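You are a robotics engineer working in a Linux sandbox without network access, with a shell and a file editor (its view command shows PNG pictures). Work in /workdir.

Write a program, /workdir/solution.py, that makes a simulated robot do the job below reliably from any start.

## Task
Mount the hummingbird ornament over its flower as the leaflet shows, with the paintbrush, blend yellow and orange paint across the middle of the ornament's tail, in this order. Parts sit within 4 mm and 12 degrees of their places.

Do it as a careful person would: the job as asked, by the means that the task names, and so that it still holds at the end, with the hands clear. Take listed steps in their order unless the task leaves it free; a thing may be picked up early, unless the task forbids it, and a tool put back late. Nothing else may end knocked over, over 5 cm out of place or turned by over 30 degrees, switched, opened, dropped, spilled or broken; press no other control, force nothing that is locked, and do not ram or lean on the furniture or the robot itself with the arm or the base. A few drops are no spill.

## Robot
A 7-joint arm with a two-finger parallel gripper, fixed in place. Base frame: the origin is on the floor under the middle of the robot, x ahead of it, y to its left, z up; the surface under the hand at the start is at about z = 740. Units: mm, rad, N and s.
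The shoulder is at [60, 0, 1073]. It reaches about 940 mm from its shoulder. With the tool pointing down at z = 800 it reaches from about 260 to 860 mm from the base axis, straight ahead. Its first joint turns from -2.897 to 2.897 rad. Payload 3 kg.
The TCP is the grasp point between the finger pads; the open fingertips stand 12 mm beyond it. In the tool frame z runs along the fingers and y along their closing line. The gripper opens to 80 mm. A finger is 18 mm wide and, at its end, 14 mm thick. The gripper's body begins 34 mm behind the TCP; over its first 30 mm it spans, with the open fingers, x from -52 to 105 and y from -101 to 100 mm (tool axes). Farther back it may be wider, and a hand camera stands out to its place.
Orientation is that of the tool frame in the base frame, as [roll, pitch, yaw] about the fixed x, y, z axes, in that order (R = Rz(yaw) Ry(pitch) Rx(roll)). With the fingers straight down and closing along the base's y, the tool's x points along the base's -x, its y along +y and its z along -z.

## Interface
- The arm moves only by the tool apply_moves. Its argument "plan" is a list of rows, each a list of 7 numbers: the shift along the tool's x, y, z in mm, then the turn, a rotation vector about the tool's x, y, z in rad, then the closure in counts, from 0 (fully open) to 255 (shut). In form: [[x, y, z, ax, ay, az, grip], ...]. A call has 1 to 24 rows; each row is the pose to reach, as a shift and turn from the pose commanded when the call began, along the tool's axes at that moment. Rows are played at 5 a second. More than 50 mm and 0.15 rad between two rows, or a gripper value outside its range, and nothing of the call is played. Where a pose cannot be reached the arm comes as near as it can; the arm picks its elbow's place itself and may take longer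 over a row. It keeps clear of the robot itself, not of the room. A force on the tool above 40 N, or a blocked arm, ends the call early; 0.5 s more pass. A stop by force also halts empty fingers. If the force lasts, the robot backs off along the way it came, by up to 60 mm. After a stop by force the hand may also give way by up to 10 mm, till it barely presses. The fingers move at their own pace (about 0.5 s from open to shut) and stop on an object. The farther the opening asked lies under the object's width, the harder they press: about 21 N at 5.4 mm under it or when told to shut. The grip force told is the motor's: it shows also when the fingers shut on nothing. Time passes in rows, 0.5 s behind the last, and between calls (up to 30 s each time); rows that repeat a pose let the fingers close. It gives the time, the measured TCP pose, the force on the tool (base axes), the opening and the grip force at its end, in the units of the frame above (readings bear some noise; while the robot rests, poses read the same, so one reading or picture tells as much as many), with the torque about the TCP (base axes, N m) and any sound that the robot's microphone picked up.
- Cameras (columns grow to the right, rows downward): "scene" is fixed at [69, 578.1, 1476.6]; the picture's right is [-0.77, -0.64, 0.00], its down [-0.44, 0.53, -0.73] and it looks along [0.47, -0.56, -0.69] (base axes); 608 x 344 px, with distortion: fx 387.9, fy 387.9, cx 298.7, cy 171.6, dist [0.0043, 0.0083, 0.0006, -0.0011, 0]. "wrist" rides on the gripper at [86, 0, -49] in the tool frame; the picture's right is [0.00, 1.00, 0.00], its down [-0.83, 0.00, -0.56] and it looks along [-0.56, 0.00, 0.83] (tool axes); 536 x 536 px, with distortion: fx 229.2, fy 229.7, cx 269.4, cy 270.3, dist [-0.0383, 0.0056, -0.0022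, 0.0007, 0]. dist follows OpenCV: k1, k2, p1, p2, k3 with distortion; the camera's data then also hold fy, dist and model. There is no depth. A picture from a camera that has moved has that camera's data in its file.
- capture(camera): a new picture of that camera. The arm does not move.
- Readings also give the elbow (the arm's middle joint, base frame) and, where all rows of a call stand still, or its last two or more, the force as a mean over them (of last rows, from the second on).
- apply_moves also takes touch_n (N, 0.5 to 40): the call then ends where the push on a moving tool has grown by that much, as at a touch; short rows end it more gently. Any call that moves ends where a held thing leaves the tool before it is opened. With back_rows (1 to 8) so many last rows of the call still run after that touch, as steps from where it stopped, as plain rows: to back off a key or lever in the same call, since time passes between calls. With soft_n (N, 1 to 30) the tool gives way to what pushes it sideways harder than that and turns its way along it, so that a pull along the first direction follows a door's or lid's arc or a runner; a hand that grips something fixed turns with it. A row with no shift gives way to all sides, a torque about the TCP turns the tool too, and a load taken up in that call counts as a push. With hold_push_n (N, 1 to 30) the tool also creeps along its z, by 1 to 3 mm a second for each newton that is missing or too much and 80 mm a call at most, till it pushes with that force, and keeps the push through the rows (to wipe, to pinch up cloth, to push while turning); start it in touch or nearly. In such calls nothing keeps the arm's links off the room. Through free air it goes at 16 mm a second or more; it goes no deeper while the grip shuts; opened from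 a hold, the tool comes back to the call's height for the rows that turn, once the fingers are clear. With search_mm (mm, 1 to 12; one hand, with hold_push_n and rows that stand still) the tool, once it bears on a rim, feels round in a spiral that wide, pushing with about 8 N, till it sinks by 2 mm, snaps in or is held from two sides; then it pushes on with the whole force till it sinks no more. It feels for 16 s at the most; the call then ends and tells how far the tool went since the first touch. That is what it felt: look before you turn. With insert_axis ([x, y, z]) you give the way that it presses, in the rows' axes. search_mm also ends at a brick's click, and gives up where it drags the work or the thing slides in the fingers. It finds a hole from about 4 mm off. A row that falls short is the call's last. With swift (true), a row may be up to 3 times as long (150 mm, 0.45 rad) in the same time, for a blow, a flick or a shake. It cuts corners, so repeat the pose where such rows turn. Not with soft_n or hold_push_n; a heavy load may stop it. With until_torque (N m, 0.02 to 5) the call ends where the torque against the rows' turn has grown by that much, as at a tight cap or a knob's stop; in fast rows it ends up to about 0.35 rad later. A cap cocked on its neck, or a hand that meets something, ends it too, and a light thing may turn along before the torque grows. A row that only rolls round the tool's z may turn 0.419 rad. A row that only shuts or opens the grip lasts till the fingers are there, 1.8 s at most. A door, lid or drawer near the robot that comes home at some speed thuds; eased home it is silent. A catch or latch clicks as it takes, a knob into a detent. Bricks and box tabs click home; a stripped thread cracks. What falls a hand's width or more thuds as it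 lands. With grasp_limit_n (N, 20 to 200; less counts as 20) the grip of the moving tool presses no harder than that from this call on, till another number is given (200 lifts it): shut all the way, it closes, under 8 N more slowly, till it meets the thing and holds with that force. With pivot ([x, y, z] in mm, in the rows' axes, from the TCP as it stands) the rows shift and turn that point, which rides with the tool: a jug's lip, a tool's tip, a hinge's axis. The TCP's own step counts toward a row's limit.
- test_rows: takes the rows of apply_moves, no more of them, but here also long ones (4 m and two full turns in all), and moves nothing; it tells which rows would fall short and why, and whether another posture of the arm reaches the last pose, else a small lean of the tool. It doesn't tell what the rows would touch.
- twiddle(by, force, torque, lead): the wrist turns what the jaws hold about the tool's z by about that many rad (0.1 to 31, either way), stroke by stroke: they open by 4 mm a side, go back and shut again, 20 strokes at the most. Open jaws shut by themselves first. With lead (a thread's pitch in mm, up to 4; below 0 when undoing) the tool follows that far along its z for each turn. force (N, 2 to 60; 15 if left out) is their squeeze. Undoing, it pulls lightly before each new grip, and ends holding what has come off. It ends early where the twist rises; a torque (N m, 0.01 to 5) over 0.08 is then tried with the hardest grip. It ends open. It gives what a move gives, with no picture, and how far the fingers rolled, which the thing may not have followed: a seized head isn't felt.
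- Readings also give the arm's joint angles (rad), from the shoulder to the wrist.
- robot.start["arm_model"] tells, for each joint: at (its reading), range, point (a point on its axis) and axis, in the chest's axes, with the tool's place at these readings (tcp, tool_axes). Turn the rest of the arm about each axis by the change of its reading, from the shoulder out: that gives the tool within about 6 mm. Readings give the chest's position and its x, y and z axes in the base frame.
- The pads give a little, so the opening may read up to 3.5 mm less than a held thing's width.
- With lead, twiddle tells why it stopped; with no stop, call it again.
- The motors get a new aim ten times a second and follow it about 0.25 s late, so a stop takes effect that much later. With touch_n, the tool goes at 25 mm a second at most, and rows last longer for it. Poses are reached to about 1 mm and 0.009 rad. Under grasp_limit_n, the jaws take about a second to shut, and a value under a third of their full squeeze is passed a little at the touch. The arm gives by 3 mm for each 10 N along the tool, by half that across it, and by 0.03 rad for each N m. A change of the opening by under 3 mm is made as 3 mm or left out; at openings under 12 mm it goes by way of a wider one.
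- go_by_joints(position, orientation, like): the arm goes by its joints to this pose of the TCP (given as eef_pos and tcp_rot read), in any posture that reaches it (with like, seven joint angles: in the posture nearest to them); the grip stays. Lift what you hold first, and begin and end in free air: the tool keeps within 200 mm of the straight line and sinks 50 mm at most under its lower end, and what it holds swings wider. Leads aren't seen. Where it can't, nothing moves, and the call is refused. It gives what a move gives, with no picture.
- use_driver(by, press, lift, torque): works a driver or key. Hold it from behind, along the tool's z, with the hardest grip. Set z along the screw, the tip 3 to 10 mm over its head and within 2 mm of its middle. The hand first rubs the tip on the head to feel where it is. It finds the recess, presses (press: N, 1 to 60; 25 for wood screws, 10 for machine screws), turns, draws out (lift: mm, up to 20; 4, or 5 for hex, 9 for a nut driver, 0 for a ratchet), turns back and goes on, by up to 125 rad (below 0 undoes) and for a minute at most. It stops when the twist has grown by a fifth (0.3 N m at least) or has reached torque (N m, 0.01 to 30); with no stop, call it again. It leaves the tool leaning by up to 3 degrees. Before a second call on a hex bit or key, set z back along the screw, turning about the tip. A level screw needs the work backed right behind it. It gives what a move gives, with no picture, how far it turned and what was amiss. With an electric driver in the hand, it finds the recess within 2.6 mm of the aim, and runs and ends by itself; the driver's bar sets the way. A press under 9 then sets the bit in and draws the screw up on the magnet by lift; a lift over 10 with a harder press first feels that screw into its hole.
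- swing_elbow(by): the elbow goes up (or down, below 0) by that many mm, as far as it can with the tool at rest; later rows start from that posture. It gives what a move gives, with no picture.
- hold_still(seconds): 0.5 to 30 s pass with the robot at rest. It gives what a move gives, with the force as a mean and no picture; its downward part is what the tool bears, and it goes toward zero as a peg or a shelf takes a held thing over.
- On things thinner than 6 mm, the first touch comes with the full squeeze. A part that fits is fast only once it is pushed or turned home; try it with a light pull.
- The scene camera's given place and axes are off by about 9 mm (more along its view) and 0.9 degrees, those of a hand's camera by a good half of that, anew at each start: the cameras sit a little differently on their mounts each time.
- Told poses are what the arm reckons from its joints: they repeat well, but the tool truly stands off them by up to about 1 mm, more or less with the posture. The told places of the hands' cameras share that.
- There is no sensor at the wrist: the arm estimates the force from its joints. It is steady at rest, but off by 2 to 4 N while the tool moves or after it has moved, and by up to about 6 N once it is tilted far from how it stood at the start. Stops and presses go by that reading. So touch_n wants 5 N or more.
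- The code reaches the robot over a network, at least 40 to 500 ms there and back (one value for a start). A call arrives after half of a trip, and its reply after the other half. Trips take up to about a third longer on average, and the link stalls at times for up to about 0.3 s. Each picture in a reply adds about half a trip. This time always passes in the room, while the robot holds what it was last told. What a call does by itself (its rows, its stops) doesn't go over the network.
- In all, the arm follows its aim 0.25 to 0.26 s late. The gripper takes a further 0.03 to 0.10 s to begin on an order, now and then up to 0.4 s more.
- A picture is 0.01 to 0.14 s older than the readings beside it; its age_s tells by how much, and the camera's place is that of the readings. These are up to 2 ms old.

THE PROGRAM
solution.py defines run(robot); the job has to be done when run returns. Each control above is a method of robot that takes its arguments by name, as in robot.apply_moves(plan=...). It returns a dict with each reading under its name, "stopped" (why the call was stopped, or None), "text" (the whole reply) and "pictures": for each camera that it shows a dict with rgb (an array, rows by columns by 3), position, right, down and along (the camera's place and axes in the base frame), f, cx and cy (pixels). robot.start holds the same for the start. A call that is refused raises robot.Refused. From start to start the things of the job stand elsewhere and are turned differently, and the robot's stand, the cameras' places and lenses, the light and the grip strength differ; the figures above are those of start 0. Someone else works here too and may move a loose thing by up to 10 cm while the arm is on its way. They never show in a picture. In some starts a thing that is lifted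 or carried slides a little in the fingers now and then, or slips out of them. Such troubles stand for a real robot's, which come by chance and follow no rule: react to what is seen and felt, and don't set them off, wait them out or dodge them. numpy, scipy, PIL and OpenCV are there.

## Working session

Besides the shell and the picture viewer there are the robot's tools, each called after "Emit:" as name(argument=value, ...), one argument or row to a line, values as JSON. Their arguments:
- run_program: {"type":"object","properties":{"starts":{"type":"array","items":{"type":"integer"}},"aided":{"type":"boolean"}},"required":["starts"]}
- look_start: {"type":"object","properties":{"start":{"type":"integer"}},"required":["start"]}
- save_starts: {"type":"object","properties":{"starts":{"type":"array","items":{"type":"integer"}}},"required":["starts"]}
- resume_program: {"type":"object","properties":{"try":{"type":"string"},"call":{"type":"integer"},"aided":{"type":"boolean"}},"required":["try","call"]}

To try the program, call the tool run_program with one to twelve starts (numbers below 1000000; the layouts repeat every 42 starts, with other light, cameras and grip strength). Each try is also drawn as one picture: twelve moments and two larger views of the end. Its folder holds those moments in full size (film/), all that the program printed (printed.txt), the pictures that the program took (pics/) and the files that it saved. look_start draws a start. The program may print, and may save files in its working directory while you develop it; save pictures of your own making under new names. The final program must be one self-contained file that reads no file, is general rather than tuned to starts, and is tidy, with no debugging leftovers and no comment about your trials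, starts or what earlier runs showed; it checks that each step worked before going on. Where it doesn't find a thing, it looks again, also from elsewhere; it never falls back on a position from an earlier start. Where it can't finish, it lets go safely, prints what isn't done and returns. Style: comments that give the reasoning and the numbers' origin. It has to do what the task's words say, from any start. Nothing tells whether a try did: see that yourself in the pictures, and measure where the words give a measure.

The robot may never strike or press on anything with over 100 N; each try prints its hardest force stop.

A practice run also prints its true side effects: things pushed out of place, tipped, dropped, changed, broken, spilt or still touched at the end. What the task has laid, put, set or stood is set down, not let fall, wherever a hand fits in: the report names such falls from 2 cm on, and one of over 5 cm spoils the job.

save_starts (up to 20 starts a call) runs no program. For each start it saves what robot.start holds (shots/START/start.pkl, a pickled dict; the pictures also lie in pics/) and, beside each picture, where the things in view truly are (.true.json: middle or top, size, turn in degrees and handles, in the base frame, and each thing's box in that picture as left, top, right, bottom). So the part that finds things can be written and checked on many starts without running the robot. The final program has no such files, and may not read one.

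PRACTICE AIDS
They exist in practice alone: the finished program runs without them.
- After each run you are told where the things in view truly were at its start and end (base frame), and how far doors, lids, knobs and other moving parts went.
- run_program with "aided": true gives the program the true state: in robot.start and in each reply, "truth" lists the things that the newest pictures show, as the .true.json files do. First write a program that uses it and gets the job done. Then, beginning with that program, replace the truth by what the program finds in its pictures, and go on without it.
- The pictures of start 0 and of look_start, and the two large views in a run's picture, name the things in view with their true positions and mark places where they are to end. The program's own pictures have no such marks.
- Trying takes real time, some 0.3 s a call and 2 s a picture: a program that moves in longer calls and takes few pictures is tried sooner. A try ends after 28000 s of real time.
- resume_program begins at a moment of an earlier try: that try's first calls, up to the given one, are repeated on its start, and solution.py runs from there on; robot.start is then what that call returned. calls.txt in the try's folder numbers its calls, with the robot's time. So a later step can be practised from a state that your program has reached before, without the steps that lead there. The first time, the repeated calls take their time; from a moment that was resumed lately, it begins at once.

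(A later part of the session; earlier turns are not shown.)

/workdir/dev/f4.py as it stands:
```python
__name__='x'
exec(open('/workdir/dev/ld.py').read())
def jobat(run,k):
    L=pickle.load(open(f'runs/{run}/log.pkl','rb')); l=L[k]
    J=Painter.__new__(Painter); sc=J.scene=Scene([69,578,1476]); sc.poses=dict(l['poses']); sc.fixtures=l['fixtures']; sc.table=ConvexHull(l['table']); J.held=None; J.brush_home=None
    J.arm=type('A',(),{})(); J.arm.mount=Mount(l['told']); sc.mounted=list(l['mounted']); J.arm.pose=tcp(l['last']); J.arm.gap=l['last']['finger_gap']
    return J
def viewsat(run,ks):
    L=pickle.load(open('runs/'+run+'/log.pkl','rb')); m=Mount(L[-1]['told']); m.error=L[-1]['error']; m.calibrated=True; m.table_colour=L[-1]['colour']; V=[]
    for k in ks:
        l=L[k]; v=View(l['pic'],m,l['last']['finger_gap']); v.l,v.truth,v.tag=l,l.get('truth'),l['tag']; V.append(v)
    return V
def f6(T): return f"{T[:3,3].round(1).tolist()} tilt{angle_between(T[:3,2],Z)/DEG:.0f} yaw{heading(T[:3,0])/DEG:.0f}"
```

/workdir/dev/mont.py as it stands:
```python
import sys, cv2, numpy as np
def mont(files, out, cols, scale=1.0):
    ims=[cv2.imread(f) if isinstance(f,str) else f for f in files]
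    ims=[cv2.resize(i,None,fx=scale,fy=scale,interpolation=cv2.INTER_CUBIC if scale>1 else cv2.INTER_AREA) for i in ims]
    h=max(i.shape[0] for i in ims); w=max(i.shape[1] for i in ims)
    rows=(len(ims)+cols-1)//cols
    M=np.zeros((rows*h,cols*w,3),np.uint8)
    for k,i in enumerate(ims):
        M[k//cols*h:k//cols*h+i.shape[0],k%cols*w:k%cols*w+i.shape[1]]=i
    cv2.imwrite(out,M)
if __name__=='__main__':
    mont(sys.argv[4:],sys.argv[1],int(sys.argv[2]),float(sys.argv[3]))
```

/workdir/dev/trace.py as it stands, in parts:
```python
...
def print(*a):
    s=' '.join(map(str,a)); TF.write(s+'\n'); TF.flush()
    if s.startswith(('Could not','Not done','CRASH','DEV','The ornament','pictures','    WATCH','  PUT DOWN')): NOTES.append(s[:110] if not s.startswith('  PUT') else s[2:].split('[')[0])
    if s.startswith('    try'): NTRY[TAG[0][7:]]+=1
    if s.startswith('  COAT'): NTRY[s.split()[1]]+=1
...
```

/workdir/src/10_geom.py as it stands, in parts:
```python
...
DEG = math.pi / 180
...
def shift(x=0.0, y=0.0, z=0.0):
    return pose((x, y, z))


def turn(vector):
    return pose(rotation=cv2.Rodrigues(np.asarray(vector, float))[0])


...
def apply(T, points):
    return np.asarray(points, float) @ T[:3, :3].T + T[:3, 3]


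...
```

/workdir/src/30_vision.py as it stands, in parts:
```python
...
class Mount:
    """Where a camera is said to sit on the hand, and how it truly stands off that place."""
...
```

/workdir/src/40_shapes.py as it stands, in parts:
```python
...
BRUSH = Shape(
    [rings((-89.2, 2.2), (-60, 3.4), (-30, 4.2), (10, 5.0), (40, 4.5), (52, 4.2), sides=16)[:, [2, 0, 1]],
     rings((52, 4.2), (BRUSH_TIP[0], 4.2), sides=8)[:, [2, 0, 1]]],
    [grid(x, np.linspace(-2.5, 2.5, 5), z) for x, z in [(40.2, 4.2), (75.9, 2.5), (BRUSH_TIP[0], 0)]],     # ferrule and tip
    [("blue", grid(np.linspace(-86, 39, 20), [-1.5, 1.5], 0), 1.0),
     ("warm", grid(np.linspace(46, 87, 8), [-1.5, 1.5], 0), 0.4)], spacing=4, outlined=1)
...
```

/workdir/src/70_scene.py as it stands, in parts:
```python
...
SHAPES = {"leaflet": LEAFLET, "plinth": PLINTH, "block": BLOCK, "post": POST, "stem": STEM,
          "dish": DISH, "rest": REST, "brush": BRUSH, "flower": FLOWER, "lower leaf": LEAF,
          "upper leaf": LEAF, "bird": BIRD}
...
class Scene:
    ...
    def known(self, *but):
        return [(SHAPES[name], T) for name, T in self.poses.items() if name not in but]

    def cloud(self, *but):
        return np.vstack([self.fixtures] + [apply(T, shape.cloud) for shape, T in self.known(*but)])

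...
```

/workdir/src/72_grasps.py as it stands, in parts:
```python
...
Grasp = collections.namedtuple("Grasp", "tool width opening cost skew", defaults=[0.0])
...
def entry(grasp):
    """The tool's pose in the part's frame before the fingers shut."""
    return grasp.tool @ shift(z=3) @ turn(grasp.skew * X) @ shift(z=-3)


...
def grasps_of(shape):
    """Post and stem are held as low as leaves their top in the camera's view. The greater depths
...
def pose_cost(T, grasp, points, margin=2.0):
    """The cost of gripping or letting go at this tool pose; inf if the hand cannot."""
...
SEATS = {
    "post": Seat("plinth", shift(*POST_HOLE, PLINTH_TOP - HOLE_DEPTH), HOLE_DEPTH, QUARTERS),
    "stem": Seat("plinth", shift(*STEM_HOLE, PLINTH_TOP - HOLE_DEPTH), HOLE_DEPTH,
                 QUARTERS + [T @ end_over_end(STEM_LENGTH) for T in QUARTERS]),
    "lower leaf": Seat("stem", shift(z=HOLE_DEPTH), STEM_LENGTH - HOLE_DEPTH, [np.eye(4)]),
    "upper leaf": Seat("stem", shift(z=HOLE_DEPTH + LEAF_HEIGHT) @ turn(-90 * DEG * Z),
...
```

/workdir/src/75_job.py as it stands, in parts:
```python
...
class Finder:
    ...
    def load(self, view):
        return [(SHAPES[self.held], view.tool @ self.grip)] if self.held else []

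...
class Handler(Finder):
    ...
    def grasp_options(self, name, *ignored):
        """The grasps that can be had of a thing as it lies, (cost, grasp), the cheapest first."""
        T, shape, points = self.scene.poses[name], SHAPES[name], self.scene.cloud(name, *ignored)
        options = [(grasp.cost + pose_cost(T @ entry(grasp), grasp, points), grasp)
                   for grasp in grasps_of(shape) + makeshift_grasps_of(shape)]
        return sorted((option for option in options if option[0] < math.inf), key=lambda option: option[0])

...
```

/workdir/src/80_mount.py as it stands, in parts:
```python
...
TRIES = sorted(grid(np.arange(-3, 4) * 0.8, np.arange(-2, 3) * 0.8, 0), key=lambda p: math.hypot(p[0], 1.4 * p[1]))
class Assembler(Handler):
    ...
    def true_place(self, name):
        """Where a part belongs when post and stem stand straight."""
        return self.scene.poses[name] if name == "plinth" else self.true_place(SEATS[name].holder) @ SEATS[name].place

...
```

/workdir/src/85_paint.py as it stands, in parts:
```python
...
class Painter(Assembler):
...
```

```bash
cd /workdir && python3 - <<'E'
import json,glob,numpy as np
for s in range(42):
    t={}
    for f in glob.glob(f'shots/{s}/pics/*.true.json'):
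        for x in json.load(open(f))['things']: t[x['name']]=x
    g=lambda n: (f"{t[n]['centre'][0]:.0f},{t[n]['centre'][1]:.0f},{t[n]['centre'][2]:.0f}/{t[n]['yaw']:.0f}" if n in t else '-')
    print(s,'P',g('slate plinth'),'B',g('paintbrush'),'D',g('paint dish'),'R',g('brush rest'),'L',g('leaflet'))
E
```

```text
0 P 620,14,750/-92 B 610,-210,753/-146 D 588,-168,745/4 R 570,-280,750/0 L -
1 P 508,260,750/-38 B 725,204,754/174 D - R - L -
2 P 519,230,750/19 B 502,-34,753/93 D 510,17,745/-30 R 570,-130,750/0 L -
3 P 601,53,750/98 B 599,-223,745/-1 D 599,-122,745/-4 R 570,-280,750/0 L -
4 P 482,139,750/-120 B 728,-256,745/30 D 526,-38,745/-7 R 620,-180,750/0 L 890,86,873/-85
5 P 597,56,750/-97 B 519,-195,754/-155 D - R - L -
6 P 643,43,750/26 B 493,-175,753/161 D - R - L -
7 P 657,83,750/82 B 522,67,745/76 D 647,-103,745/-9 R 620,-230,750/0 L 879,0,873/-79
8 P 483,12,750/160 B 694,45,745/-97 D 598,-163,745/8 R 620,-280,750/0 L -
9 P 507,-25,750/61 B 528,-273,745/144 D 701,-174,745/4 R 670,-280,750/0 L -
10 P 566,85,750/-10 B 542,-71,753/48 D 519,-115,745/19 R 570,-230,750/0 L 844,83,873/-99
11 P 366,609,750/-109 B 547,618,753/-2 D - R - L -
12 P 658,145,750/-85 B 555,-105,753/-82 D 553,-82,745/7 R 620,-180,750/0 L -
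13 P 496,158,750/52 B 542,-115,745/-79 D 707,-82,745/-16 R - L -
14 P 497,265,750/150 B 695,43,753/75 D 664,45,745/-9 R 570,-130,750/0 L 867,159,873/-91
15 P 486,106,750/170 B 493,-34,745/46 D 589,-42,745/-8 R 570,-180,750/0 L -
16 P 703,71,750/71 B 703,-134,753/-29 D 700,-110,745/5 R 620,-230,750/0 L 913,30,873/-93
17 P 428,-47,750/148 B 763,-316,745/-128 D - R - L -
18 P 482,146,750/-43 B 476,-178,745/-107 D 689,49,745/16 R 620,-180,750/0 L -
19 P 597,81,750/-106 B 375,95,745/-88 D 536,-114,745/-1 R 570,-230,750/0 L 826,150,873/-95
20 P 646,113,750/-174 B 497,-221,745/113 D 725,-64,745/2 R 620,-180,750/0 L -
21 P 721,65,750/38 B 539,-206,745/40 D 704,-106,745/-4 R - L -
22 P 635,-8,750/103 B 486,-388,745/102 D - R - L -
23 P 459,82,750/49 B 455,-83,745/-143 D - R - L -
24 P 409,685,750/90 B 607,523,751/107 D - R - L -
25 P 470,67,750/174 B 409,-192,745/122 D 520,-107,745/10 R 570,-230,750/0 L 817,-46,873/-82
26 P 605,147,750/-85 B 388,-207,745/56 D 585,-66,745/-12 R 443,-135,750/7 L 827,125,873/-99
27 P 749,128,750/63 B 650,-231,745/-59 D - R - L -
28 P 424,98,750/-89 B 517,-252,746/141 D 498,-125,745/31 R 553,-302,750/5 L -
29 P 641,190,750/-1 B 534,-43,753/17 D - R - L -
30 P 642,135,750/-5 B 661,18,748/17 D 579,-54,745/-24 R - L -
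31 P 598,162,750/14 B 568,-146,745/-116 D 795,-103,745/32 R 720,-280,750/0 L -
32 P 704,135,750/102 B 633,-73,752/10 D - R - L -
33 P 702,52,750/-22 B 624,-69,745/161 D 575,-146,745/-32 R 670,-280,750/0 L -
34 P 618,160,750/-5 B 399,64,745/-168 D - R - L -
35 P 624,-6,750/-105 B 533,-255,745/-15 D 601,-197,745/5 R 570,-330,750/0 L 862,-21,873/-93
36 P 449,166,750/98 B 459,-121,745/79 D 528,-150,745/34 R 570,-280,750/0 L -
37 P 491,2,750/96 B 590,-191,752/67 D 575,-184,745/29 R - L -
38 P 456,335,750/-151 B 719,279,754/74 D - R 743,205,750/45 L -
39 P 6,557,750/-35 B 542,562,753/66 D - R - L -
40 P 690,72,750/18 B 862,-146,745/169 D 673,-91,745/-12 R 670,-230,750/0 L -
41 P 569,12,750/180 B 733,-326,749/-30 D 512,-163,745/-11 R 691,-270,750/25 L -
```

```bash
cd /workdir && cat > dev/w1.py <<'E'
exec(open('/workdir/dev/f4.py').read())
J=jobat(sys.argv[1],int(sys.argv[2])); sc=J.scene; T=sc.poses['brush']
print({n:f6(P) for n,P in sc.poses.items()})
for ign in [(),('leaflet',),('bird',),('bird','post'),('plinth',),('bird','post','flower','stem','upper leaf','lower leaf')]:
    o=J.grasp_options('brush',*ign); print(ign,len(o),round(o[0][0],2) if o else '')
pts=sc.cloud('brush'); res=[]
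for x,lean,roll,side,skew in itertools.product(range(-80,75,8),range(-45,46,15),range(-20,21,4),(0,math.pi),(0,-20,20)):
    for depth in (7,10):
        tool=turn(roll*DEG*X)@shift(x)@turn(skew*DEG*Z)@turn((math.pi-lean*DEG)*Y)@turn(side*Z)@shift(z=-depth)
        g=Grasp(tool,9,18+abs(skew)/2,0)
        c=pose_cost(T@tool,g,pts)
        if c<math.inf: res.append((round(c,2),x,lean,roll,round(side),skew,depth))
res.sort(); print(len(res)); print(*res[:40],sep='\n')
E
python3 dev/w1.py 032_start428 84
```

```text
{'leaflet': '[853.7, 75.8, 740.0] tilt0 yaw-89', 'plinth': '[536.2, 77.7, 740.0] tilt0 yaw161', 'block': '[690.7, 271.2, 740.0] tilt0 yaw-84', 'dish': '[598.2, -162.5, 740.0] tilt0 yaw9', 'rest': '[620.1, -282.1, 740.0] tilt0 yaw0', 'brush': '[694.6, 44.1, 743.9] tilt2 yaw-97', 'post': '[567.5, 61.4, 744.0] tilt0 yaw161', 'stem': '[509.6, 95.6, 744.0] tilt0 yaw161', 'lower leaf': '[509.6, 95.6, 760.0] tilt0 yaw161', 'upper leaf': '[509.6, 95.6, 773.0] tilt0 yaw71', 'flower': '[509.6, 95.6, 800.0] tilt0 yaw161', 'bird': '[567.9, 60.7, 816.3] tilt1 yaw160'}
() 0 
('leaflet',) 6 5.17
('bird',) 0 
('bird', 'post') 0 
('plinth',) 0 
('bird', 'post', 'flower', 'stem', 'upper leaf', 'lower leaf') 0 
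31
(np.float64(0.18), 64, -15, 0, 0, -20, 10)
(np.float64(0.18), 72, -15, 4, 0, 0, 10)
(np.float64(0.18), 72, -15, 4, 3, 0, 10)
(np.float64(0.2), 72, -15, 0, 0, -20, 10)
(np.float64(0.2), 72, -15, 0, 3, -20, 10)
(np.float64(0.21), 64, -15, 0, 3, -20, 10)
(np.float64(0.24), 72, -15, -4, 0, -20, 10)
(np.float64(0.24), 72, -15, -4, 3, -20, 10)
(np.float64(0.25), 64, -15, 4, 0, 0, 10)
(np.float64(0.25), 64, -15, 4, 3, 0, 10)
(np.float64(0.26), 64, -15, -4, 0, -20, 10)
(np.float64(0.26), 64, -15, -4, 3, -20, 10)
(np.float64(0.29), 72, 0, 4, 3, 0, 10)
(np.float64(0.3), 72, 0, 4, 0, 20, 10)
(np.float64(0.3), 72, 0, 4, 3, 20, 10)
(np.float64(0.32), 64, 0, 4, 0, 20, 10)
(np.float64(0.32), 64, 0, 4, 3, 20, 10)
(np.float64(0.34), 48, -15, 0, 0, -20, 10)
(np.float64(0.34), 56, -15, 0, 0, -20, 10)
(np.float64(0.36), 56, -15, 0, 3, -20, 10)
(np.float64(0.36), 56, 0, 4, 0, 20, 10)
(np.float64(0.36), 56, 0, 4, 3, 20, 10)
(np.float64(0.38), 72, 0, 4, 0, 0, 10)
(np.float64(0.4), 48, 0, 4, 0, 20, 10)
(np.float64(0.4), 48, 0, 4, 3, 20, 10)
(np.float64(0.42), 40, 0, 4, 0, 20, 10)
(np.float64(0.42), 40, 0, 4, 3, 20, 10)
(np.float64(0.46), 64, 0, 4, 0, 0, 10)
(np.float64(0.48), 48, -15, 0, 3, -20, 10)
(np.float64(0.56), 72, 0, 8, 3, 0, 10)
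(0.7, 72, 0, 8, 0, 0, 10)
```

```bash
cd /workdir && cat > dev/w2.py <<'E'
exec(open('/workdir/dev/f4.py').read())
import os
DB=pickle.load(open('dev/layouts.pkl','rb')) if os.path.exists('dev/layouts.pkl') else {}
for d in sorted(glob.glob('runs/*'),reverse=True):
    s=int(d.split('start')[1]); L=s%42
    if L in DB or not os.path.exists(d+'/log.pkl'): continue
    try: LG=pickle.load(open(d+'/log.pkl','rb'))
    except Exception as e: continue
    for l in LG:
        if l.get('table') is not None and len(l.get('poses',()))==12 and l['tag'].startswith('take post'):
            DB[L]=dict(run=d,poses=l['poses'],fixtures=l['fixtures'],table=l['table'],told=l['told']); break
    del LG
pickle.dump(DB,open('dev/layouts.pkl','wb')); print(sorted(DB))
E
python3 dev/w2.py; grep -n -v "^    [^W]" runs/032_start49/trace.txt | cut -c1-170 | head -70
```

```text
[0, 1, 2, 3, 4, 5, 6, 7, 8, 9, 10, 11, 14, 17, 24, 27, 30, 31, 32, 33, 36, 38, 39, 40]
1:  overview p 0
2:bearings 9 cam [4.38, -2.36, -0.4] [0.3, -0.7, 0.2] missing []
3:    WATCH moved post 20
4:    WATCH moved stem 157
5:found post p10 [739.0, 325.0, 789.0] tilt 0 truth d[1.2, 0.4, 0.0] yaw-76.0 tilt0 z[744.0, 834.0]
6:  take post #22 at [0.0, 0.0, 68.0] z [0.0, 0.0, -1.0] y [0.0, 1.0, 0.0]
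8:  insert post #29 [(0.0, 0)]
17:found stem p19 [750.0, 276.0, 778.0] tilt 1 truth d[0.4, -0.6, 0.4] yaw-76.0 tilt0 z[744.0, 812.0]
18:  take stem #48 at [0.0, 0.0, 46.0] z [-0.17, 0.0, -0.98] y [0.0, 1.0, 0.0]
20:  insert stem #55 [(0.0, 0)]
32:found lower leaf p30 [630.0, 268.0, 746.0] tilt 0 truth d[2.3, 0.1, 0.5] yaw128.0 tilt0 z[740.0, 753.0]
33:  take lower leaf #77 at [0.0, -5.5, 18.5] z [0.0, 0.5, -0.87] y [1.0, 0.0, 0.0]
35:  insert lower leaf #84 [(np.float64(0.3), 0)]
46:found upper leaf p38 [455.0, 454.0, 746.0] tilt 0 truth d[1.3, 1.4, 0.5] yaw-43.0 tilt0 z[740.0, 753.0]
47:  take upper leaf #100 at [0.0, 1.6, 18.4] z [0.0, -0.17, -0.98] y [-1.0, 0.0, 0.0]
49:  insert upper leaf #107 [(0.0, 0)]
62:found flower p47 [432.0, 160.0, 755.0] tilt 0 truth d[0.8, 0.1, 0.4] yaw-85.0 tilt0 z[740.0, 770.0]
63:  take flower #124 at [0.0, 0.0, 27.0] z [-0.32, -0.13, -0.94] y [-0.38, 0.92, 0.0]
65:  insert flower #131 [(0.1, 0), (0.1, 0)]
77:found bird p56 [722.0, 475.0, 766.0] tilt 74 truth d[-1.9, -1.7, 8.5] yaw1.0 tilt51 z[685.0, 830.0]
78:  take bird #150 at [8.0, 31.6, 49.9] z [-0.94, -0.28, -0.19] y [0.01, 0.55, -0.84]
79:Could not mount the bird: the bird is not where it was.
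80:found bird p59 [726.0, 477.0, 758.0] tilt 50 truth d[2.3, -0.1, 0.1] yaw1.0 tilt51 z[685.0, 830.0]
81:  take bird #159 at [4.0, -23.0, 48.5] z [0.64, 0.58, -0.51] y [0.0, 0.66, 0.75]
83:  insert bird #166 [(0.5, 0)]
99:PAINT yellow # 184
109:found dish p74 [650.0, -102.0, 744.0] tilt 0 truth d[2.5, 1.0, -0.5] yaw-9.0 tilt0 z[740.0, 749.0]
110:found brush p76 [523.0, 67.0, 744.0] tilt 2 truth d[1.3, 0.1, -0.7] yaw76.0 tilt2 z[737.0, 752.0]
111:Could not paint the tail yellow: the hand cannot get at the brush.
112:PAINT yellow # 199
126:found dish p87 [649.0, -102.0, 744.0] tilt 0 truth d[2.3, 1.3, -0.5] yaw-9.0 tilt0 z[740.0, 749.0]
127:found brush p89 [523.0, 67.0, 744.0] tilt 2 truth d[1.0, -0.3, -0.6] yaw76.0 tilt2 z[737.0, 752.0]
128:  take brush #225 at [-46.0, 0.0, 10.0] z [0.0, 0.0, -1.0] y [0.0, 1.0, 0.0]
130:  PUT DOWN brush #232 [475.0, 300.0, 745.0] [0.0, 0.0, 120.0]
133:found brush p94 [474.0, 301.0, 744.0] tilt 1 truth d[0.4, 0.7, -0.6] yaw120.0 tilt2 z[737.0, 752.0]
134:  take brush #242 at [8.3, 0.0, 9.8] z [0.17, 0.0, -0.98] y [0.0, -1.0, 0.0]
136:  hover #252 dipp 0.1 brush dir in face [0.17, -0.79, -0.59] side -0.58 strain 0.0 aside [-15.0, 0.0, 18.0]
139:  hover #258 stro 2.7 brush dir in face [-0.58, 0.02, -0.82] side 0.0 strain 0.0 aside [-15.0, 3.0, 18.0]
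146:  COAT yellow 0 thin 0
147:PAINT orange # 269
148:  hover #270 dipp 0.1 brush dir in face [0.43, -0.69, -0.59] side -0.5 strain 0.0 aside [-14.0, -5.0, 18.0]
151:  hover #276 stro 2.7 brush dir in face [-0.58, 0.02, -0.82] side 0.0 strain 0.0 aside [-15.0, 3.0, 18.0]
158:  COAT orange 0 thin 0
159:  PUT DOWN brush #287 [475.0, 300.0, 745.0] [0.0, 0.0, 0.0]
162:Could not put the brush back: the brush cannot be put back as it is held.
163:found brush p107 [476.0, 300.0, 745.0] tilt 2 truth d[0.9, 0.3, -0.2] yaw0.0 tilt2 z[737.0, 752.0]
164:  take brush #299 at [48.3, 0.0, 8.7] z [-0.26, 0.0, -0.97] y [0.0, 1.0, 0.0]
166:  PUT DOWN brush #306 [515.17, 68.48, 744.43] [1.2, -1.5, 76.2]
168:found brush p112 [516.0, 68.0, 744.0] tilt 1 truth d[1.6, -0.3, -0.8] yaw76.0 tilt2 z[737.0, 752.0]
182:TAILPIC 119
183:The ornament is mounted and its tail painted.
184:pictures 121 real 1718 robot 782.9
```

```bash
cd /workdir && cat > dev/w3.py <<'E'
exec(open('/workdir/dev/f4.py').read())
DB=pickle.load(open('dev/layouts.pkl','rb'))
def job(L):
    l=DB[L]; J=Painter.__new__(Painter); sc=J.scene=Scene([69,578,1476]); sc.poses=dict(l['poses']); sc.fixtures=l['fixtures']; sc.table=ConvexHull(l['table']); J.held=None; J.brush_home=None
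    J.arm=type('A',(),{})(); J.arm.mount=Mount(l['told']); J.moves=collections.Counter(); return J
def finish(J):
    for n in SEATS: J.scene.poses[n]=J.true_place(n)
def shove(J,name,rng):
    sc=J.scene
    for _ in range(200):
        a=rng.uniform(0,6.283); d=rng.uniform(60,100); T=shift(d*math.cos(a),d*math.sin(a))@sc.poses[name]
        P=apply(T,SHAPES[name].cloud)[:,:2]; O=np.vstack([apply(t,s.cloud) for s,t in sc.known(name)]); O=O[O[:,2]<790,:2]
        if KDTree(O).query(P)[0].min()>12: sc.poses[name]=T; return True
    return False
def anygrasp(J,G):
    T=J.scene.poses['brush']; pts=J.scene.cloud('brush'); pts=pts[np.linalg.norm(pts-T[:3,3],axis=1)<450]
    return any(pose_cost(T@entry(g),g,pts)<math.inf for g in G)
if __name__=='x' and len(sys.argv)>1 and sys.argv[1]=='mc':
    base=sorted(grasps_of(BRUSH),key=lambda g:g.cost)
    def ext(xs,rolls,leans,skews=(0,)):
        return [Grasp(turn(r*DEG*X)@shift(x)@turn(k*DEG*Z)@turn((math.pi-l*DEG)*Y)@turn(s*Z)@shift(z=-d),9,18+abs(k)/2,0) for x in xs for r in rolls for l in leans for k in skews for s in(0,math.pi) for d in (7,10)]
    E1=ext((64,54,-82),(0,6,-6,12,-12),(0,15,-15,30,-30)); E2=ext((-76,-62,-46,-30,-14,2,18,34,46),(6,-6,16,-16),(0,15,-15,30,-30)); E3=ext((-76,-46,-14,18,46,64),(0,8,-8),(0,15,-15),(20,-20))
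    rng=np.random.default_rng(1); tot=collections.Counter()
    for L in sorted(DB):
        s=''
        for k in range(13):
            J=job(L); name=None if k==0 else ('plinth' if k<9 else 'brush')
            if name=='brush' and J.scene.poses['brush'][2,3]>749: continue
            if name and not shove(J,name,rng): continue
            finish(J)
            r=next((str(i) for i,G in enumerate([base,E1,E2,E3]) if anygrasp(J,G)),'X'); s+=r if k!=0 else r+' '; tot[name,r]+=1
        print(L,s,flush=True)
    print(tot)
E
time python3 dev/w3.py mc
```

```text
0 0 00000000
1 0 00000000
2 0 00000000
3 0 0000000000X0
4 0 00000000000X
5 0 00000000
6 0 00000000
7 0 00X03XX00000
8 1 11111111XX3X
9 0 000000000000
10 0 00000000
11 0 00000000
14 0 00000000
17 0 00000000X010
24 0 00000000
27 X XXXXXXXXXXXX
30 0 000000000000
31 0 000000000000
32 0 00000000
33 0 0X00000X10X0
36 0 000000000000
38 0 00000000
39 0 00000000
40 0 000000000003
Counter({('plinth', '0'): 170, ('brush', '0'): 33, (None, '0'): 22, ('plinth', 'X'): 13, ('brush', 'X'): 11, ('plinth', '1'): 8, ('brush', '3'): 2, ('brush', '1'): 2, ('plinth', '3'): 1, (None, '1'): 1, (None, 'X'): 1})
real	0m23.591s
user	0m23.031s
sys	0m0.760s
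```

```bash
cd /workdir && cat > dev/w4.py <<'E'
exec(open('/workdir/dev/f4.py').read())
import os
TN={'leaflet':'leaflet','plinth':'slate plinth','block':'drying block','post':'oak post','stem':'flower stem','dish':'paint dish','rest':'brush rest','brush':'paintbrush','flower':'clay flower','lower leaf':'clay leaf','upper leaf':'clay leaf','bird':'hummingbird ornament'}
seen=set()
for d in sorted(glob.glob('runs/*'),reverse=True):
    s=int(d.split('start')[1])
    if s in seen or not os.path.exists(d+'/log.pkl') or int(d[5:8])<14: continue
    try: LG=pickle.load(open(d+'/log.pkl','rb'))
    except Exception as e: continue
    if len(LG)<50: continue
    seen.add(s); last={}; handled=set(); out=[]; leaves=[]
    for k,l in enumerate(LG):
        if l.get('held'): handled.add(TN[l['held']])
        for t in l.get('truth') or []:
            n=t['name']; c=np.array(t['centre'])
            if n=='clay leaf':
                if n not in handled and all(np.linalg.norm(c-x)>8 for x in leaves):
                    leaves.append(c)
                    if len(leaves)>2: out.append(f"leaf@{k}:{l['tag']}")
                continue
            if n in last and n not in handled and np.linalg.norm(c-last[n])>9: out.append(f"{n}@{k}:{l['tag']} {(c-last[n]).round().tolist()}")
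            last[n]=c
    print(s,len(LG),out,flush=True); del LG
E
python3 dev/w4.py 2>&1 | cut -c1-220; python3 - <<'E'
exec(open('/workdir/dev/f4.py').read())
DB=pickle.load(open('dev/layouts.pkl','rb')); print(DB[27]['run'],{n:f6(T) for n,T in DB[27]['poses'].items()})
E
```

```text
95 94 []
49 121 ['hummingbird ornament@22:insert stem [12.0, 21.0, -15.0]']
430 114 ['slate plinth@9:plinth [-45.0, 42.0, 0.0]', 'slate plinth@10:plinth [-26.0, 24.0, 0.0]']
428 169 ['slate plinth@9:plinth [40.0, 49.0, 0.0]', 'slate plinth@10:plinth [13.0, 17.0, 0.0]']
426 127 []
425 110 []
423 105 []
420 118 ['flower stem@26:find stem [49.0, -84.0, -34.0]']
69 106 []
66 99 []
51 99 []
164 100 []
127 97 []
120 104 ['paint dish@95:find brush [15.0, -8.0, 0.0]']
75 98 []
165 126 []
133 125 ['hummingbird ornament@33:insert stem [15.0, 27.0, -15.0]']
130 104 []
82 100 ['leaf@30:take lower leaf', 'leaf@31:find lower leaf']
78 133 []
74 110 []
73 111 ['drying block@70:put bird [2.0, -42.0, 0.0]']
56 113 []
59 104 []
44 113 ['leaf@39:take lower leaf']
6 177 ['hummingbird ornament@64:find bird [-41.0, -238.0, 15.0]']
30 142 ['leaf@34:take lower leaf', 'hummingbird ornament@84:find bird [-316.0, -163.0, 4.0]']
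17 56 []
10 173 ['hummingbird ornament@92:find bird [4.0, -186.0, 0.0]', 'paintbrush@116:confirm bird [-74.0, -12.0, 1.0]']
3 471 []
0 56 []
31 92 ['drying block@52:put bird [1.0, -9.0, 0.0]', 'clay flower@55:take flower [-89.0, 35.0, -1.0]']
24 110 []
5 83 []
runs/031_start69 {'leaflet': '[959.2, 34.1, 740.0] tilt0 yaw-93', 'plinth': '[748.0, 127.0, 739.5] tilt0 yaw63', 'block': '[729.7, 378.9, 740.0] tilt0 yaw-99', 'post': '[727.2, 355.0, 744.0] tilt0 yaw-99', 'stem': '[717.9, 304.8, 744.0] tilt0 yaw-99', 'dish': '[669.6, -48.9, 740.0] tilt0 yaw-2', 'rest': '[601.0, -161.4, 740.0] tilt0 yaw-174', 'brush': '[650.5, -231.5, 741.0] tilt1 yaw-59', 'flower': '[626.5, 299.9, 740.0] tilt0 yaw10', 'lower leaf': '[470.3, 324.5, 740.0] tilt0 yaw70', 'upper leaf': '[568.6, 458.8, 740.0] tilt0 yaw-137', 'bird': '[806.6, 439.0, 739.6] tilt38 yaw98'}
```

```bash
cd /workdir && sed -n 14,40p runs/032_start420/trace.txt | cut -c1-190; echo ...; awk '/found bird/,/PAINT yellow/' runs/032_start420/trace.txt | cut -c1-170
```

```text
found stem p23 [665.0, 188.0, 778.0] tilt 0 truth d[-0.6, 0.1, 0.0] yaw-70.0 tilt0 z[744.0, 812.0]
  take stem #56 at [0.0, 0.0, 46.0] z [-0.17, 0.0, -0.98] y [0.0, 1.0, 0.0]
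    #63 1 {'grasp_limit_n': 25.0} -> z790.5 gap8.0 F[-0.7, -0.5, -0.1] 
  insert stem #64 [(0.1, 0)]
    #65 13 {} -> z870.2 gap0.0 F[1.0, 0.6, -1.8] stopped in row 8: the held thing left the tool; the commanded pose is 
Could not mount the stem: the arm was stopped on its way.
found stem p27 [715.0, 104.0, 744.0] tilt 90 truth d[-0.1, -0.0, -0.1] yaw91.0 tilt90 z[740.0, 748.0]
  take stem #70 at [12.8, 0.0, 19.7] z [-0.98, 0.0, 0.17] y [0.0, -1.0, 0.0]
    #77 1 {'grasp_limit_n': 25.0} -> z756.2 gap7.0 F[0.0, -0.5, 0.3] 
  insert stem #78 [(np.float64(1.3), 0)]
    grip p30 q1.00 [-0.1, -0.1] 0.4 truth d[-1.3, -0.2, -1.6] yaw88.0 tilt180 z[805.0, 873.0] 
    grip p31 q1.00 [0.0, -0.1] -0.1 truth d[-0.3, -0.5, -0.7] yaw88.0 tilt180 z[777.0, 846.0] 
    grip p32 q1.00 [0.0, -0.0] 0.0 truth d[-0.7, -0.3, -0.8] yaw88.0 tilt180 z[772.0, 840.0] 
    try #86 [0.0, 0.0] IN
    home at 0.1 F-3.6
    sight stem p33 0.90 [0.01, -0.0, 1.03] [-0.1, 1.4, 2.9] truth d[-1.2, -1.0, 0.5] yaw89.0 tilt180 z[744.0, 812.0]
      off 1.3 3.3
found lower leaf p35 [510.0, 129.0, 746.0] tilt 0 truth d[-0.0, -0.9, 0.5] yaw104.0 tilt0 z[740.0, 753.0]
  take lower leaf #95 at [3.2, 0.0, 16.9] z [-0.34, 0.0, -0.94] y [0.0, 1.0, 0.0]
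    #101 1 {'grasp_limit_n': 25.0} -> z757.1 gap15.7 F[-0.7, -0.6, 1.7] 
  insert lower leaf #102 [(np.float64(0.4), 6)]
    grip p38 q0.97 [-0.6, -0.3] -0.0 truth d[-1.0, 0.9, 0.6] yaw-92.0 tilt0 z[857.0, 870.0] 
    sight stem p38 0.95 [-0.02, 0.1, 0.0] [-0.3, 0.6, 0.7] 
    grip p39 q0.97 [-0.2, 0.1] 0.5 truth d[-0.3, 0.4, 0.3] yaw-92.0 tilt0 z[828.0, 841.0] 
    sight stem p39 0.96 [-0.02, 0.11, -0.0] [-0.4, 0.6, 0.7] 
    grip p40 q0.96 [-0.1, 0.0] -0.1 truth d[-0.5, -0.1, -0.7] yaw-92.0 tilt0 z[824.0, 837.0] 
    sight stem p40 0.87 [-0.02, 0.14, -0.0] [-0.4, 0.6, 0.7] 
...
found bird p63 [386.0, 13.0, 758.0] tilt 51 truth d[-1.8, 0.3, 0.1] yaw173.0 tilt51 z[685.0, 830.0]
  take bird #176 at [4.8, -27.6, 52.4] z [0.77, 0.48, -0.42] y [0.0, 0.66, 0.75]
    #182 1 {'grasp_limit_n': 25.0} -> z789.8 gap3.2 F[1.0, 0.5, -0.8] 
  insert bird #183 [(np.float64(0.8), 0)]
    grip p66 q0.86 [-3.6, 1.9] 1.3 truth d[-1.0, 0.2, 1.7] yaw-90.0 tilt3 z[875.0, 949.0] 
    sight post p66 0.96 [0.18, 0.16, 0.0] [-0.3, 1.3, 0.8] 
    grip p67 q0.88 [-0.5, 0.8] 0.4 truth d[-1.7, -0.5, 1.2] yaw-92.0 tilt3 z[847.0, 919.0] 
    sight post p67 0.88 [0.15, 0.26, 0.0] [-0.0, 1.6, -1.6] 
    grip p68 q0.88 [0.0, -0.1] -0.0 truth d[-1.3, 0.3, 0.8] yaw-92.0 tilt2 z[842.0, 913.0] 
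    sight post p68 0.89 [0.17, 0.24, 0.0] [-0.1, 1.8, -1.6] 
    try #191 [0.0, 0.0] rim 0.5
    grip p69 q0.86 [-0.1, 0.1] -0.1 truth d[-1.4, -0.7, 1.7] yaw-91.0 tilt3 z[833.0, 906.0] 
    grip p70 q0.86 [0.1, -0.2] 0.0 truth d[-1.3, -0.2, 1.3] yaw-91.0 tilt3 z[843.0, 915.0] 
    sight post p70 0.78 [0.17, 0.05, 0.0] [-0.1, 2.0, -1.9] 
    grip p71 q0.87 [-0.0, 0.1] -0.1 truth d[-1.3, 0.1, 1.1] yaw-92.0 tilt2 z[842.0, 912.0] 
    sight post p71 0.84 [0.2, 0.09, 0.0] [-0.1, 1.7, -1.6] 
    try #198 [0.0, 0.0] rim 0.9
    grip p72 q0.85 [-0.1, 0.2] 0.1 truth d[-1.5, 0.2, 1.2] yaw-92.0 tilt2 z[834.0, 905.0] 
    try #201 [-0.3, -0.8] rim 0.7
    grip p73 q0.87 [-0.4, 0.3] -0.1 truth d[-1.1, -0.4, 1.4] yaw-91.0 tilt2 z[834.0, 904.0] 
    try #204 [0.2, 0.8] rim 1.0
    grip p74 q0.87 [-0.4, 0.5] 0.3 truth d[-1.2, -0.7, 1.1] yaw-92.0 tilt2 z[835.0, 905.0] 
    try #207 [0.8, -0.3] rim 0.9
    grip p75 q0.87 [0.5, -0.5] -0.3 truth d[-1.5, -0.4, 1.1] yaw-92.0 tilt2 z[834.0, 904.0] 
    try #210 [-0.8, 0.3] rim 0.7
    grip p76 q0.86 [-0.5, 0.5] 0.1 truth d[-1.6, -1.2, 1.3] yaw-91.0 tilt1 z[835.0, 905.0] 
    grip p77 q0.88 [0.2, -0.0] 0.1 truth d[-1.7, -1.0, 1.2] yaw-91.0 tilt1 z[844.0, 913.0] 
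    sight post p77 0.82 [0.08, 0.16, 0.0] [-0.3, 1.7, -3.2] 
    grip p78 q0.87 [-0.1, -0.1] -0.2 truth d[-1.9, -1.5, 1.1] yaw-91.0 tilt1 z[843.0, 913.0] 
    sight post p78 0.86 [0.11, 0.3, 0.0] [-0.2, 1.6, -1.3] 
    try #217 [0.5, -1.0] rim 0.6
    grip p79 q0.85 [0.1, -0.2] 0.0 truth d[-1.6, -1.4, 1.2] yaw-91.0 tilt1 z[835.0, 904.0] 
    try #220 [-1.0, -0.5] rim 0.7
    grip p80 q0.87 [-0.2, 0.1] -0.1 truth d[-1.4, -1.5, 1.0] yaw-91.0 tilt1 z[835.0, 904.0] 
    try #223 [1.0, 0.5] rim 0.9
    grip p81 q0.85 [0.1, -0.1] 0.1 truth d[-1.4, -1.5, 0.9] yaw-91.0 tilt2 z[834.0, 904.0] 
    try #226 [-0.5, 1.0] rim 0.6
    grip p82 q0.85 [0.3, -0.4] -0.1 truth d[-1.2, -0.4, 0.7] yaw-91.0 tilt1 z[835.0, 905.0] 
    try #229 [-0.5, -1.5] rim 0.7
    grip p83 q0.85 [-0.7, 0.7] 0.2 truth d[-1.3, -1.1, 1.3] yaw-91.0 tilt2 z[835.0, 905.0] 
    try #231 [0.5, 1.5] IN
    home at 0.5 F4.5
    straightened [-1.7, -1.1, 0.2]
    sight bird p84 0.87 [0.25, 0.02, 0.65] [-0.5, 0.2, 0.8] truth d[-1.4, -2.1, 0.9] yaw-91.0 tilt0 z[816.0, 882.0]
      off 0.8 1.0
PAINT yellow # 236
```

```bash
cd /workdir && awk '/found bird/,/PAINT yellow/' runs/032_start425/trace.txt | cut -c1-170; echo; awk '/insert flower/,/found bird/' runs/032_start430/trace.txt | cut -c1-170; grep -n "sight flower" runs/032_start430/trace.txt | cut -c1-170
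```

```text
found bird p60 [663.0, 479.0, 758.0] tilt 51 truth d[1.2, 1.5, -0.2] yaw60.0 tilt51 z[685.0, 830.0]
  take bird #163 at [4.0, -23.0, 48.5] z [0.5, 0.65, -0.57] y [0.0, 0.66, 0.75]
    #169 1 {'grasp_limit_n': 25.0} -> z785.6 gap3.5 F[1.5, 0.2, 3.7] 
  insert bird #170 [(0.6, 0)]
    grip p63 q0.90 [-1.1, 0.6] 0.5 truth d[-0.6, -2.3, 0.5] yaw-97.0 tilt2 z[876.0, 946.0] 
    sight post p63 0.99 [-0.1, 0.34, 0.0] [-0.4, 1.2, 0.7] 
    grip p64 q0.89 [-0.2, 0.2] 0.1 truth d[-0.3, -2.3, 1.3] yaw-96.0 tilt1 z[848.0, 917.0] 
    sight post p64 0.98 [0.06, 0.07, 0.0] [-0.5, 1.8, -0.8] 
    grip p65 q0.90 [0.0, -0.0] 0.1 truth d[-0.2, -2.1, 1.2] yaw-97.0 tilt1 z[843.0, 911.0] 
    sight post p65 0.97 [0.15, 0.06, 0.0] [-0.5, 1.8, -0.7] 
    try #179 [0.0, 0.0] rim 1.1
    grip p66 q0.90 [-0.6, 0.6] -0.2 truth d[-0.4, -3.2, 0.8] yaw-97.0 tilt1 z[835.0, 904.0] felt
    grip p67 q0.91 [0.4, -0.7] 0.4 truth d[-0.4, -2.3, 1.1] yaw-97.0 tilt1 z[844.0, 913.0] 
    sight post p67 0.98 [0.08, 0.08, 0.0] [-0.3, 1.7, -0.6] 
    grip p68 q0.91 [0.1, -0.1] -0.1 truth d[-0.7, -2.5, 0.7] yaw-97.0 tilt1 z[844.0, 912.0] 
    sight post p68 0.98 [0.13, 0.04, 0.0] [-0.4, 1.8, -0.9] 
    try #186 [0.0, 0.0] rim 1.7
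    grip p69 q0.89 [-0.1, -0.0] 0.0 truth d[-0.0, -1.6, 0.8] yaw-97.0 tilt0 z[836.0, 904.0] 
    try #189 [-0.1, -0.8] rim 1.8
    grip p70 q0.90 [0.0, -0.0] 0.1 truth d[-0.5, -2.3, 1.2] yaw-97.0 tilt1 z[835.0, 903.0] 
    try #192 [0.1, 0.8] rim 2.0
    grip p71 q0.90 [-0.0, 0.0] -0.1 truth d[-0.5, -2.3, 1.4] yaw-96.0 tilt1 z[835.0, 903.0] 
    try #195 [0.8, -0.1] rim 1.9
    grip p72 q0.89 [-0.0, 0.1] -0.1 truth d[-0.5, -2.5, 1.3] yaw-97.0 tilt1 z[835.0, 903.0] 
    try #198 [-0.8, 0.1] rim 1.7
    grip p73 q0.88 [0.2, -0.3] 0.1 truth d[0.2, -1.7, 1.3] yaw-97.0 tilt1 z[835.0, 904.0] 
    grip p74 q0.91 [-0.2, 0.2] -0.1 truth d[0.2, -2.0, 0.5] yaw-97.0 tilt1 z[844.0, 913.0] 
    sight post p74 0.97 [0.03, 0.18, 0.0] [-0.4, 1.6, -1.2] 
    grip p75 q0.91 [0.1, -0.1] 0.0 truth d[-0.5, -1.9, 1.2] yaw-96.0 tilt1 z[843.0, 911.0] 
    sight post p75 0.96 [0.04, 0.13, 0.0] [-0.4, 1.5, -1.1] 
    try #205 [0.7, -0.9] rim 1.5
    grip p76 q0.89 [-0.1, 0.1] 0.1 truth d[-0.8, -2.2, 1.0] yaw-96.0 tilt1 z[835.0, 903.0] 
    try #208 [-0.9, -0.7] rim 1.7
    grip p77 q0.88 [0.0, -0.1] 0.0 truth d[0.1, -2.4, 1.2] yaw-97.0 tilt1 z[835.0, 903.0] 
    try #211 [0.9, 0.7] rim 1.6
    grip p78 q0.90 [0.3, -0.3] 0.1 truth d[0.0, -1.8, 1.2] yaw-97.0 tilt1 z[835.0, 903.0] 
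    try #214 [-0.7, 0.9] rim 1.9
    grip p79 q0.90 [-0.0, -0.0] -0.0 truth d[-0.2, -1.9, 1.2] yaw-97.0 tilt1 z[836.0, 904.0] 
    try #217 [-0.2, -1.6] rim 1.8
    grip p80 q0.90 [-0.2, 0.3] -0.1 truth d[-0.7, -1.9, 1.2] yaw-97.0 tilt0 z[836.0, 903.0] 
    try #219 [0.2, 1.6] IN
    home at 1.5 F3.3
    straightened [-1.8, -0.9, 0.0]
    sight bird p81 0.89 [0.01, 0.52, 0.9] [-0.6, -0.0, -1.1] truth d[0.1, -1.2, 1.0] yaw-97.0 tilt0 z[816.0, 882.0]
      off 1.1 1.2
PAINT yellow # 224

  insert flower #166 [(0.0, 0), (0.0, 0)]
    grip p65 q0.90 [-0.5, 0.3] -0.9 truth d[0.8, -0.8, 0.2] yaw-6.0 tilt0 z[857.0, 887.0] 
    sight stem p65 0.72 [0.0, -0.12, 0.0] [1.3, -0.0, -0.2] 
    grip p66 q0.90 [0.0, -0.0] 0.0 truth d[1.3, -0.5, 0.8] yaw-11.0 tilt1 z[828.0, 859.0] 
    sight stem p66 0.88 [0.1, -0.23, -0.0] [1.6, 0.3, -0.2] 
    grip p67 q0.90 [0.0, -0.0] 0.1 truth d[1.5, -0.9, 0.5] yaw-11.0 tilt1 z[824.0, 855.0] 
    sight stem p67 0.96 [0.15, -0.29, -0.0] [1.8, 0.4, -0.2] 
    try #173 [0.0, 0.0] IN
    home at 0.1 F0.4
    straightened [-0.5, 2.1, 0.3]
    sight flower p68 0.91 [0.84, 0.12, 0.09] [-1.2, 0.3, 0.1] truth d[0.7, -1.2, 0.5] yaw-12.0 tilt1 z[800.0, 830.0]
      off 0.1 1.2
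found bird p70 [545.0, 410.0, 757.0] tilt 51 truth d[0.5, -0.1, -0.5] yaw175.0 tilt51 z[685.0, 830.0]
73:    sight flower p68 0.91 [0.84, 0.12, 0.09] [-1.2, 0.3, 0.1] truth d[0.7, -1.2, 0.5] yaw-12.0 tilt1 z[800.0, 830.0]
93:    sight flower p78 0.98 [0.53, -0.36, 0.27] [0.2, -0.3, 0.6] truth d[-0.0, -0.6, 0.7] yaw-12.0 tilt0 z[800.0, 830.0]
155:    sight flower p109 0.92 [0.55, -1.81, -1.22] [3.6, 0.3, 0.4] truth d[0.9, 0.3, -0.8] yaw-12.0 tilt3 z[799.0, 831.0]
```

```bash
cd /workdir && cat > dev/w5.py <<'E'
import glob,re,sys
for d in sorted(glob.glob('runs/*')):
    if int(d[5:8])<int(sys.argv[1]): continue
    try: L=open(d+'/trace.txt').read().split('\n')
    except: continue
    cur=None; out=[]
    def flush():
        if cur and len(out)>1 and (len(sys.argv)<3 or cur in sys.argv[2]): print(d[5:],cur,' '.join(out))
    for l in L:
        m=re.match(r'  insert ([a-z ]+) #',l)
        if m: flush(); cur=m.group(1); out=[]
        m=re.match(r'    try #\d+ \[(.*), (.*)\] (IN|rim (.*))',l)
        if m: out.append(m.group(4) or f'IN({m.group(1)},{m.group(2)})')
    flush()
E
python3 dev/w5.py 22 | cut -c1-170; python3 -c "
exec(open('dev/ld.py').read()); print([tuple(t[:2].round(1).tolist()) for t in TRIES[:25]])"
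```

```text
027_start56 post -2.6 -1.4 IN(-0.7,0.4)
027_start56 stem -1.3 -0.7 IN(-0.7,0.4)
027_start66 stem -1.4 IN(0.0,0.0)
027_start73 post -1.0 -0.8 IN(-0.8,-0.2)
027_start73 flower -2.5 IN(0.0,0.0)
027_start74 post 3.7 -1.0 -1.1 -1.5 -0.6 IN(-0.2,0.8)
027_start75 post -1.5 -1.0 0.4 IN(-0.3,-0.7)
027_start78 post -1.8 -1.6 IN(-0.8,-0.1)
027_start95 post -3.8 IN(0.0,0.0)
027_start95 post -5.9 -5.7 -1.7 -1.9 -6.2 -5.0 -5.6 -5.8 -2.4 -2.2 -1.7 -2.6 -3.9 IN(1.2,-1.3)
027_start95 post -3.0 -2.9 -4.5 -2.8 -2.7 -2.7 -2.9 -3.1 -3.0 -2.9 -4.1 -3.4 -3.9 IN(1.2,-1.3)
028_start130 bird -0.4 IN(0.0,0.0)
028_start133 flower -3.0 IN(0.0,0.0)
028_start165 post 6.6 6.1 6.2 6.4 6.2 6.5 5.6 5.9 5.3 4.9 4.7 0.8 5.2 5.7
028_start165 post -5.0 -0.7 IN(-0.5,-0.7)
028_start165 flower -5.3 -3.2 IN(0.0,0.0)
028_start165 bird 0.3 IN(0.0,0.0)
028_start75 bird -0.9 -0.3 IN(0.8,0.2)
031_start127 bird -0.5 -0.4 IN(0.8,-0.1)
031_start164 stem -0.5 -0.8 IN(-0.7,-0.4)
031_start164 flower -2.9 IN(0.0,0.0)
031_start49 bird 0.3 1.3 1.5 1.1 1.1 1.6 1.3 1.5 1.2 1.1 1.2 1.5 1.6 1.7
031_start51 flower -3.3 IN(0.0,0.0)
031_start51 bird -0.3 IN(0.0,0.0)
031_start66 stem 0.1 IN(0.0,0.0)
031_start66 bird -0.4 IN(0.0,0.0)
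031_start69 stem -4.5 IN(0.0,0.0)
031_start69 flower -2.8 IN(0.0,0.0)
031_start95 post 1.3 2.4 2.3 2.2 1.9 2.6 2.1 2.6 1.9 2.5 2.5 2.5 2.1 2.8
032_start420 flower -2.9 IN(0.0,0.0)
032_start420 bird 0.5 0.9 0.7 1.0 0.9 0.7 0.6 0.7 0.9 0.6 0.7 IN(0.5,1.5)
032_start423 post -2.9 IN(0.0,0.0)
032_start425 stem -1.1 IN(0.0,0.0)
032_start425 flower -1.5 IN(0.0,0.0)
032_start425 bird 1.1 1.7 1.8 2.0 1.9 1.7 1.5 1.7 1.6 1.9 1.8 IN(0.2,1.6)
032_start426 post -1.0 IN(0.0,0.0)
032_start426 flower -2.9 IN(0.0,0.0)
032_start428 stem -0.8 0.4 IN(-0.8,0.3)
032_start430 stem -0.7 -0.5 IN(-0.8,0.2)
032_start49 stem 1.6 IN(0.0,0.0)
032_start49 bird 1.6 IN(0.0,0.0)
[(0.0, 0.0), (-0.8, 0.0), (0.8, 0.0), (0.0, -0.8), (0.0, 0.8), (-0.8, -0.8), (-0.8, 0.8), (0.8, -0.8), (0.8, 0.8), (-1.6, 0.0), (1.6, 0.0), (-1.6, -0.8), (-1.6, 0.8), (1.6, -0.8), (1.6, 0.8), (0.0, -1.6), (0.0, 1.6), (-0.8, -1.6), (-0.8, 1.6), (0.8, -1.6), (0.8, 1.6), (-2.4, 0.0), (2.4, 0.0), (-2.4, -0.8), (-2.4, 0.8)]
```

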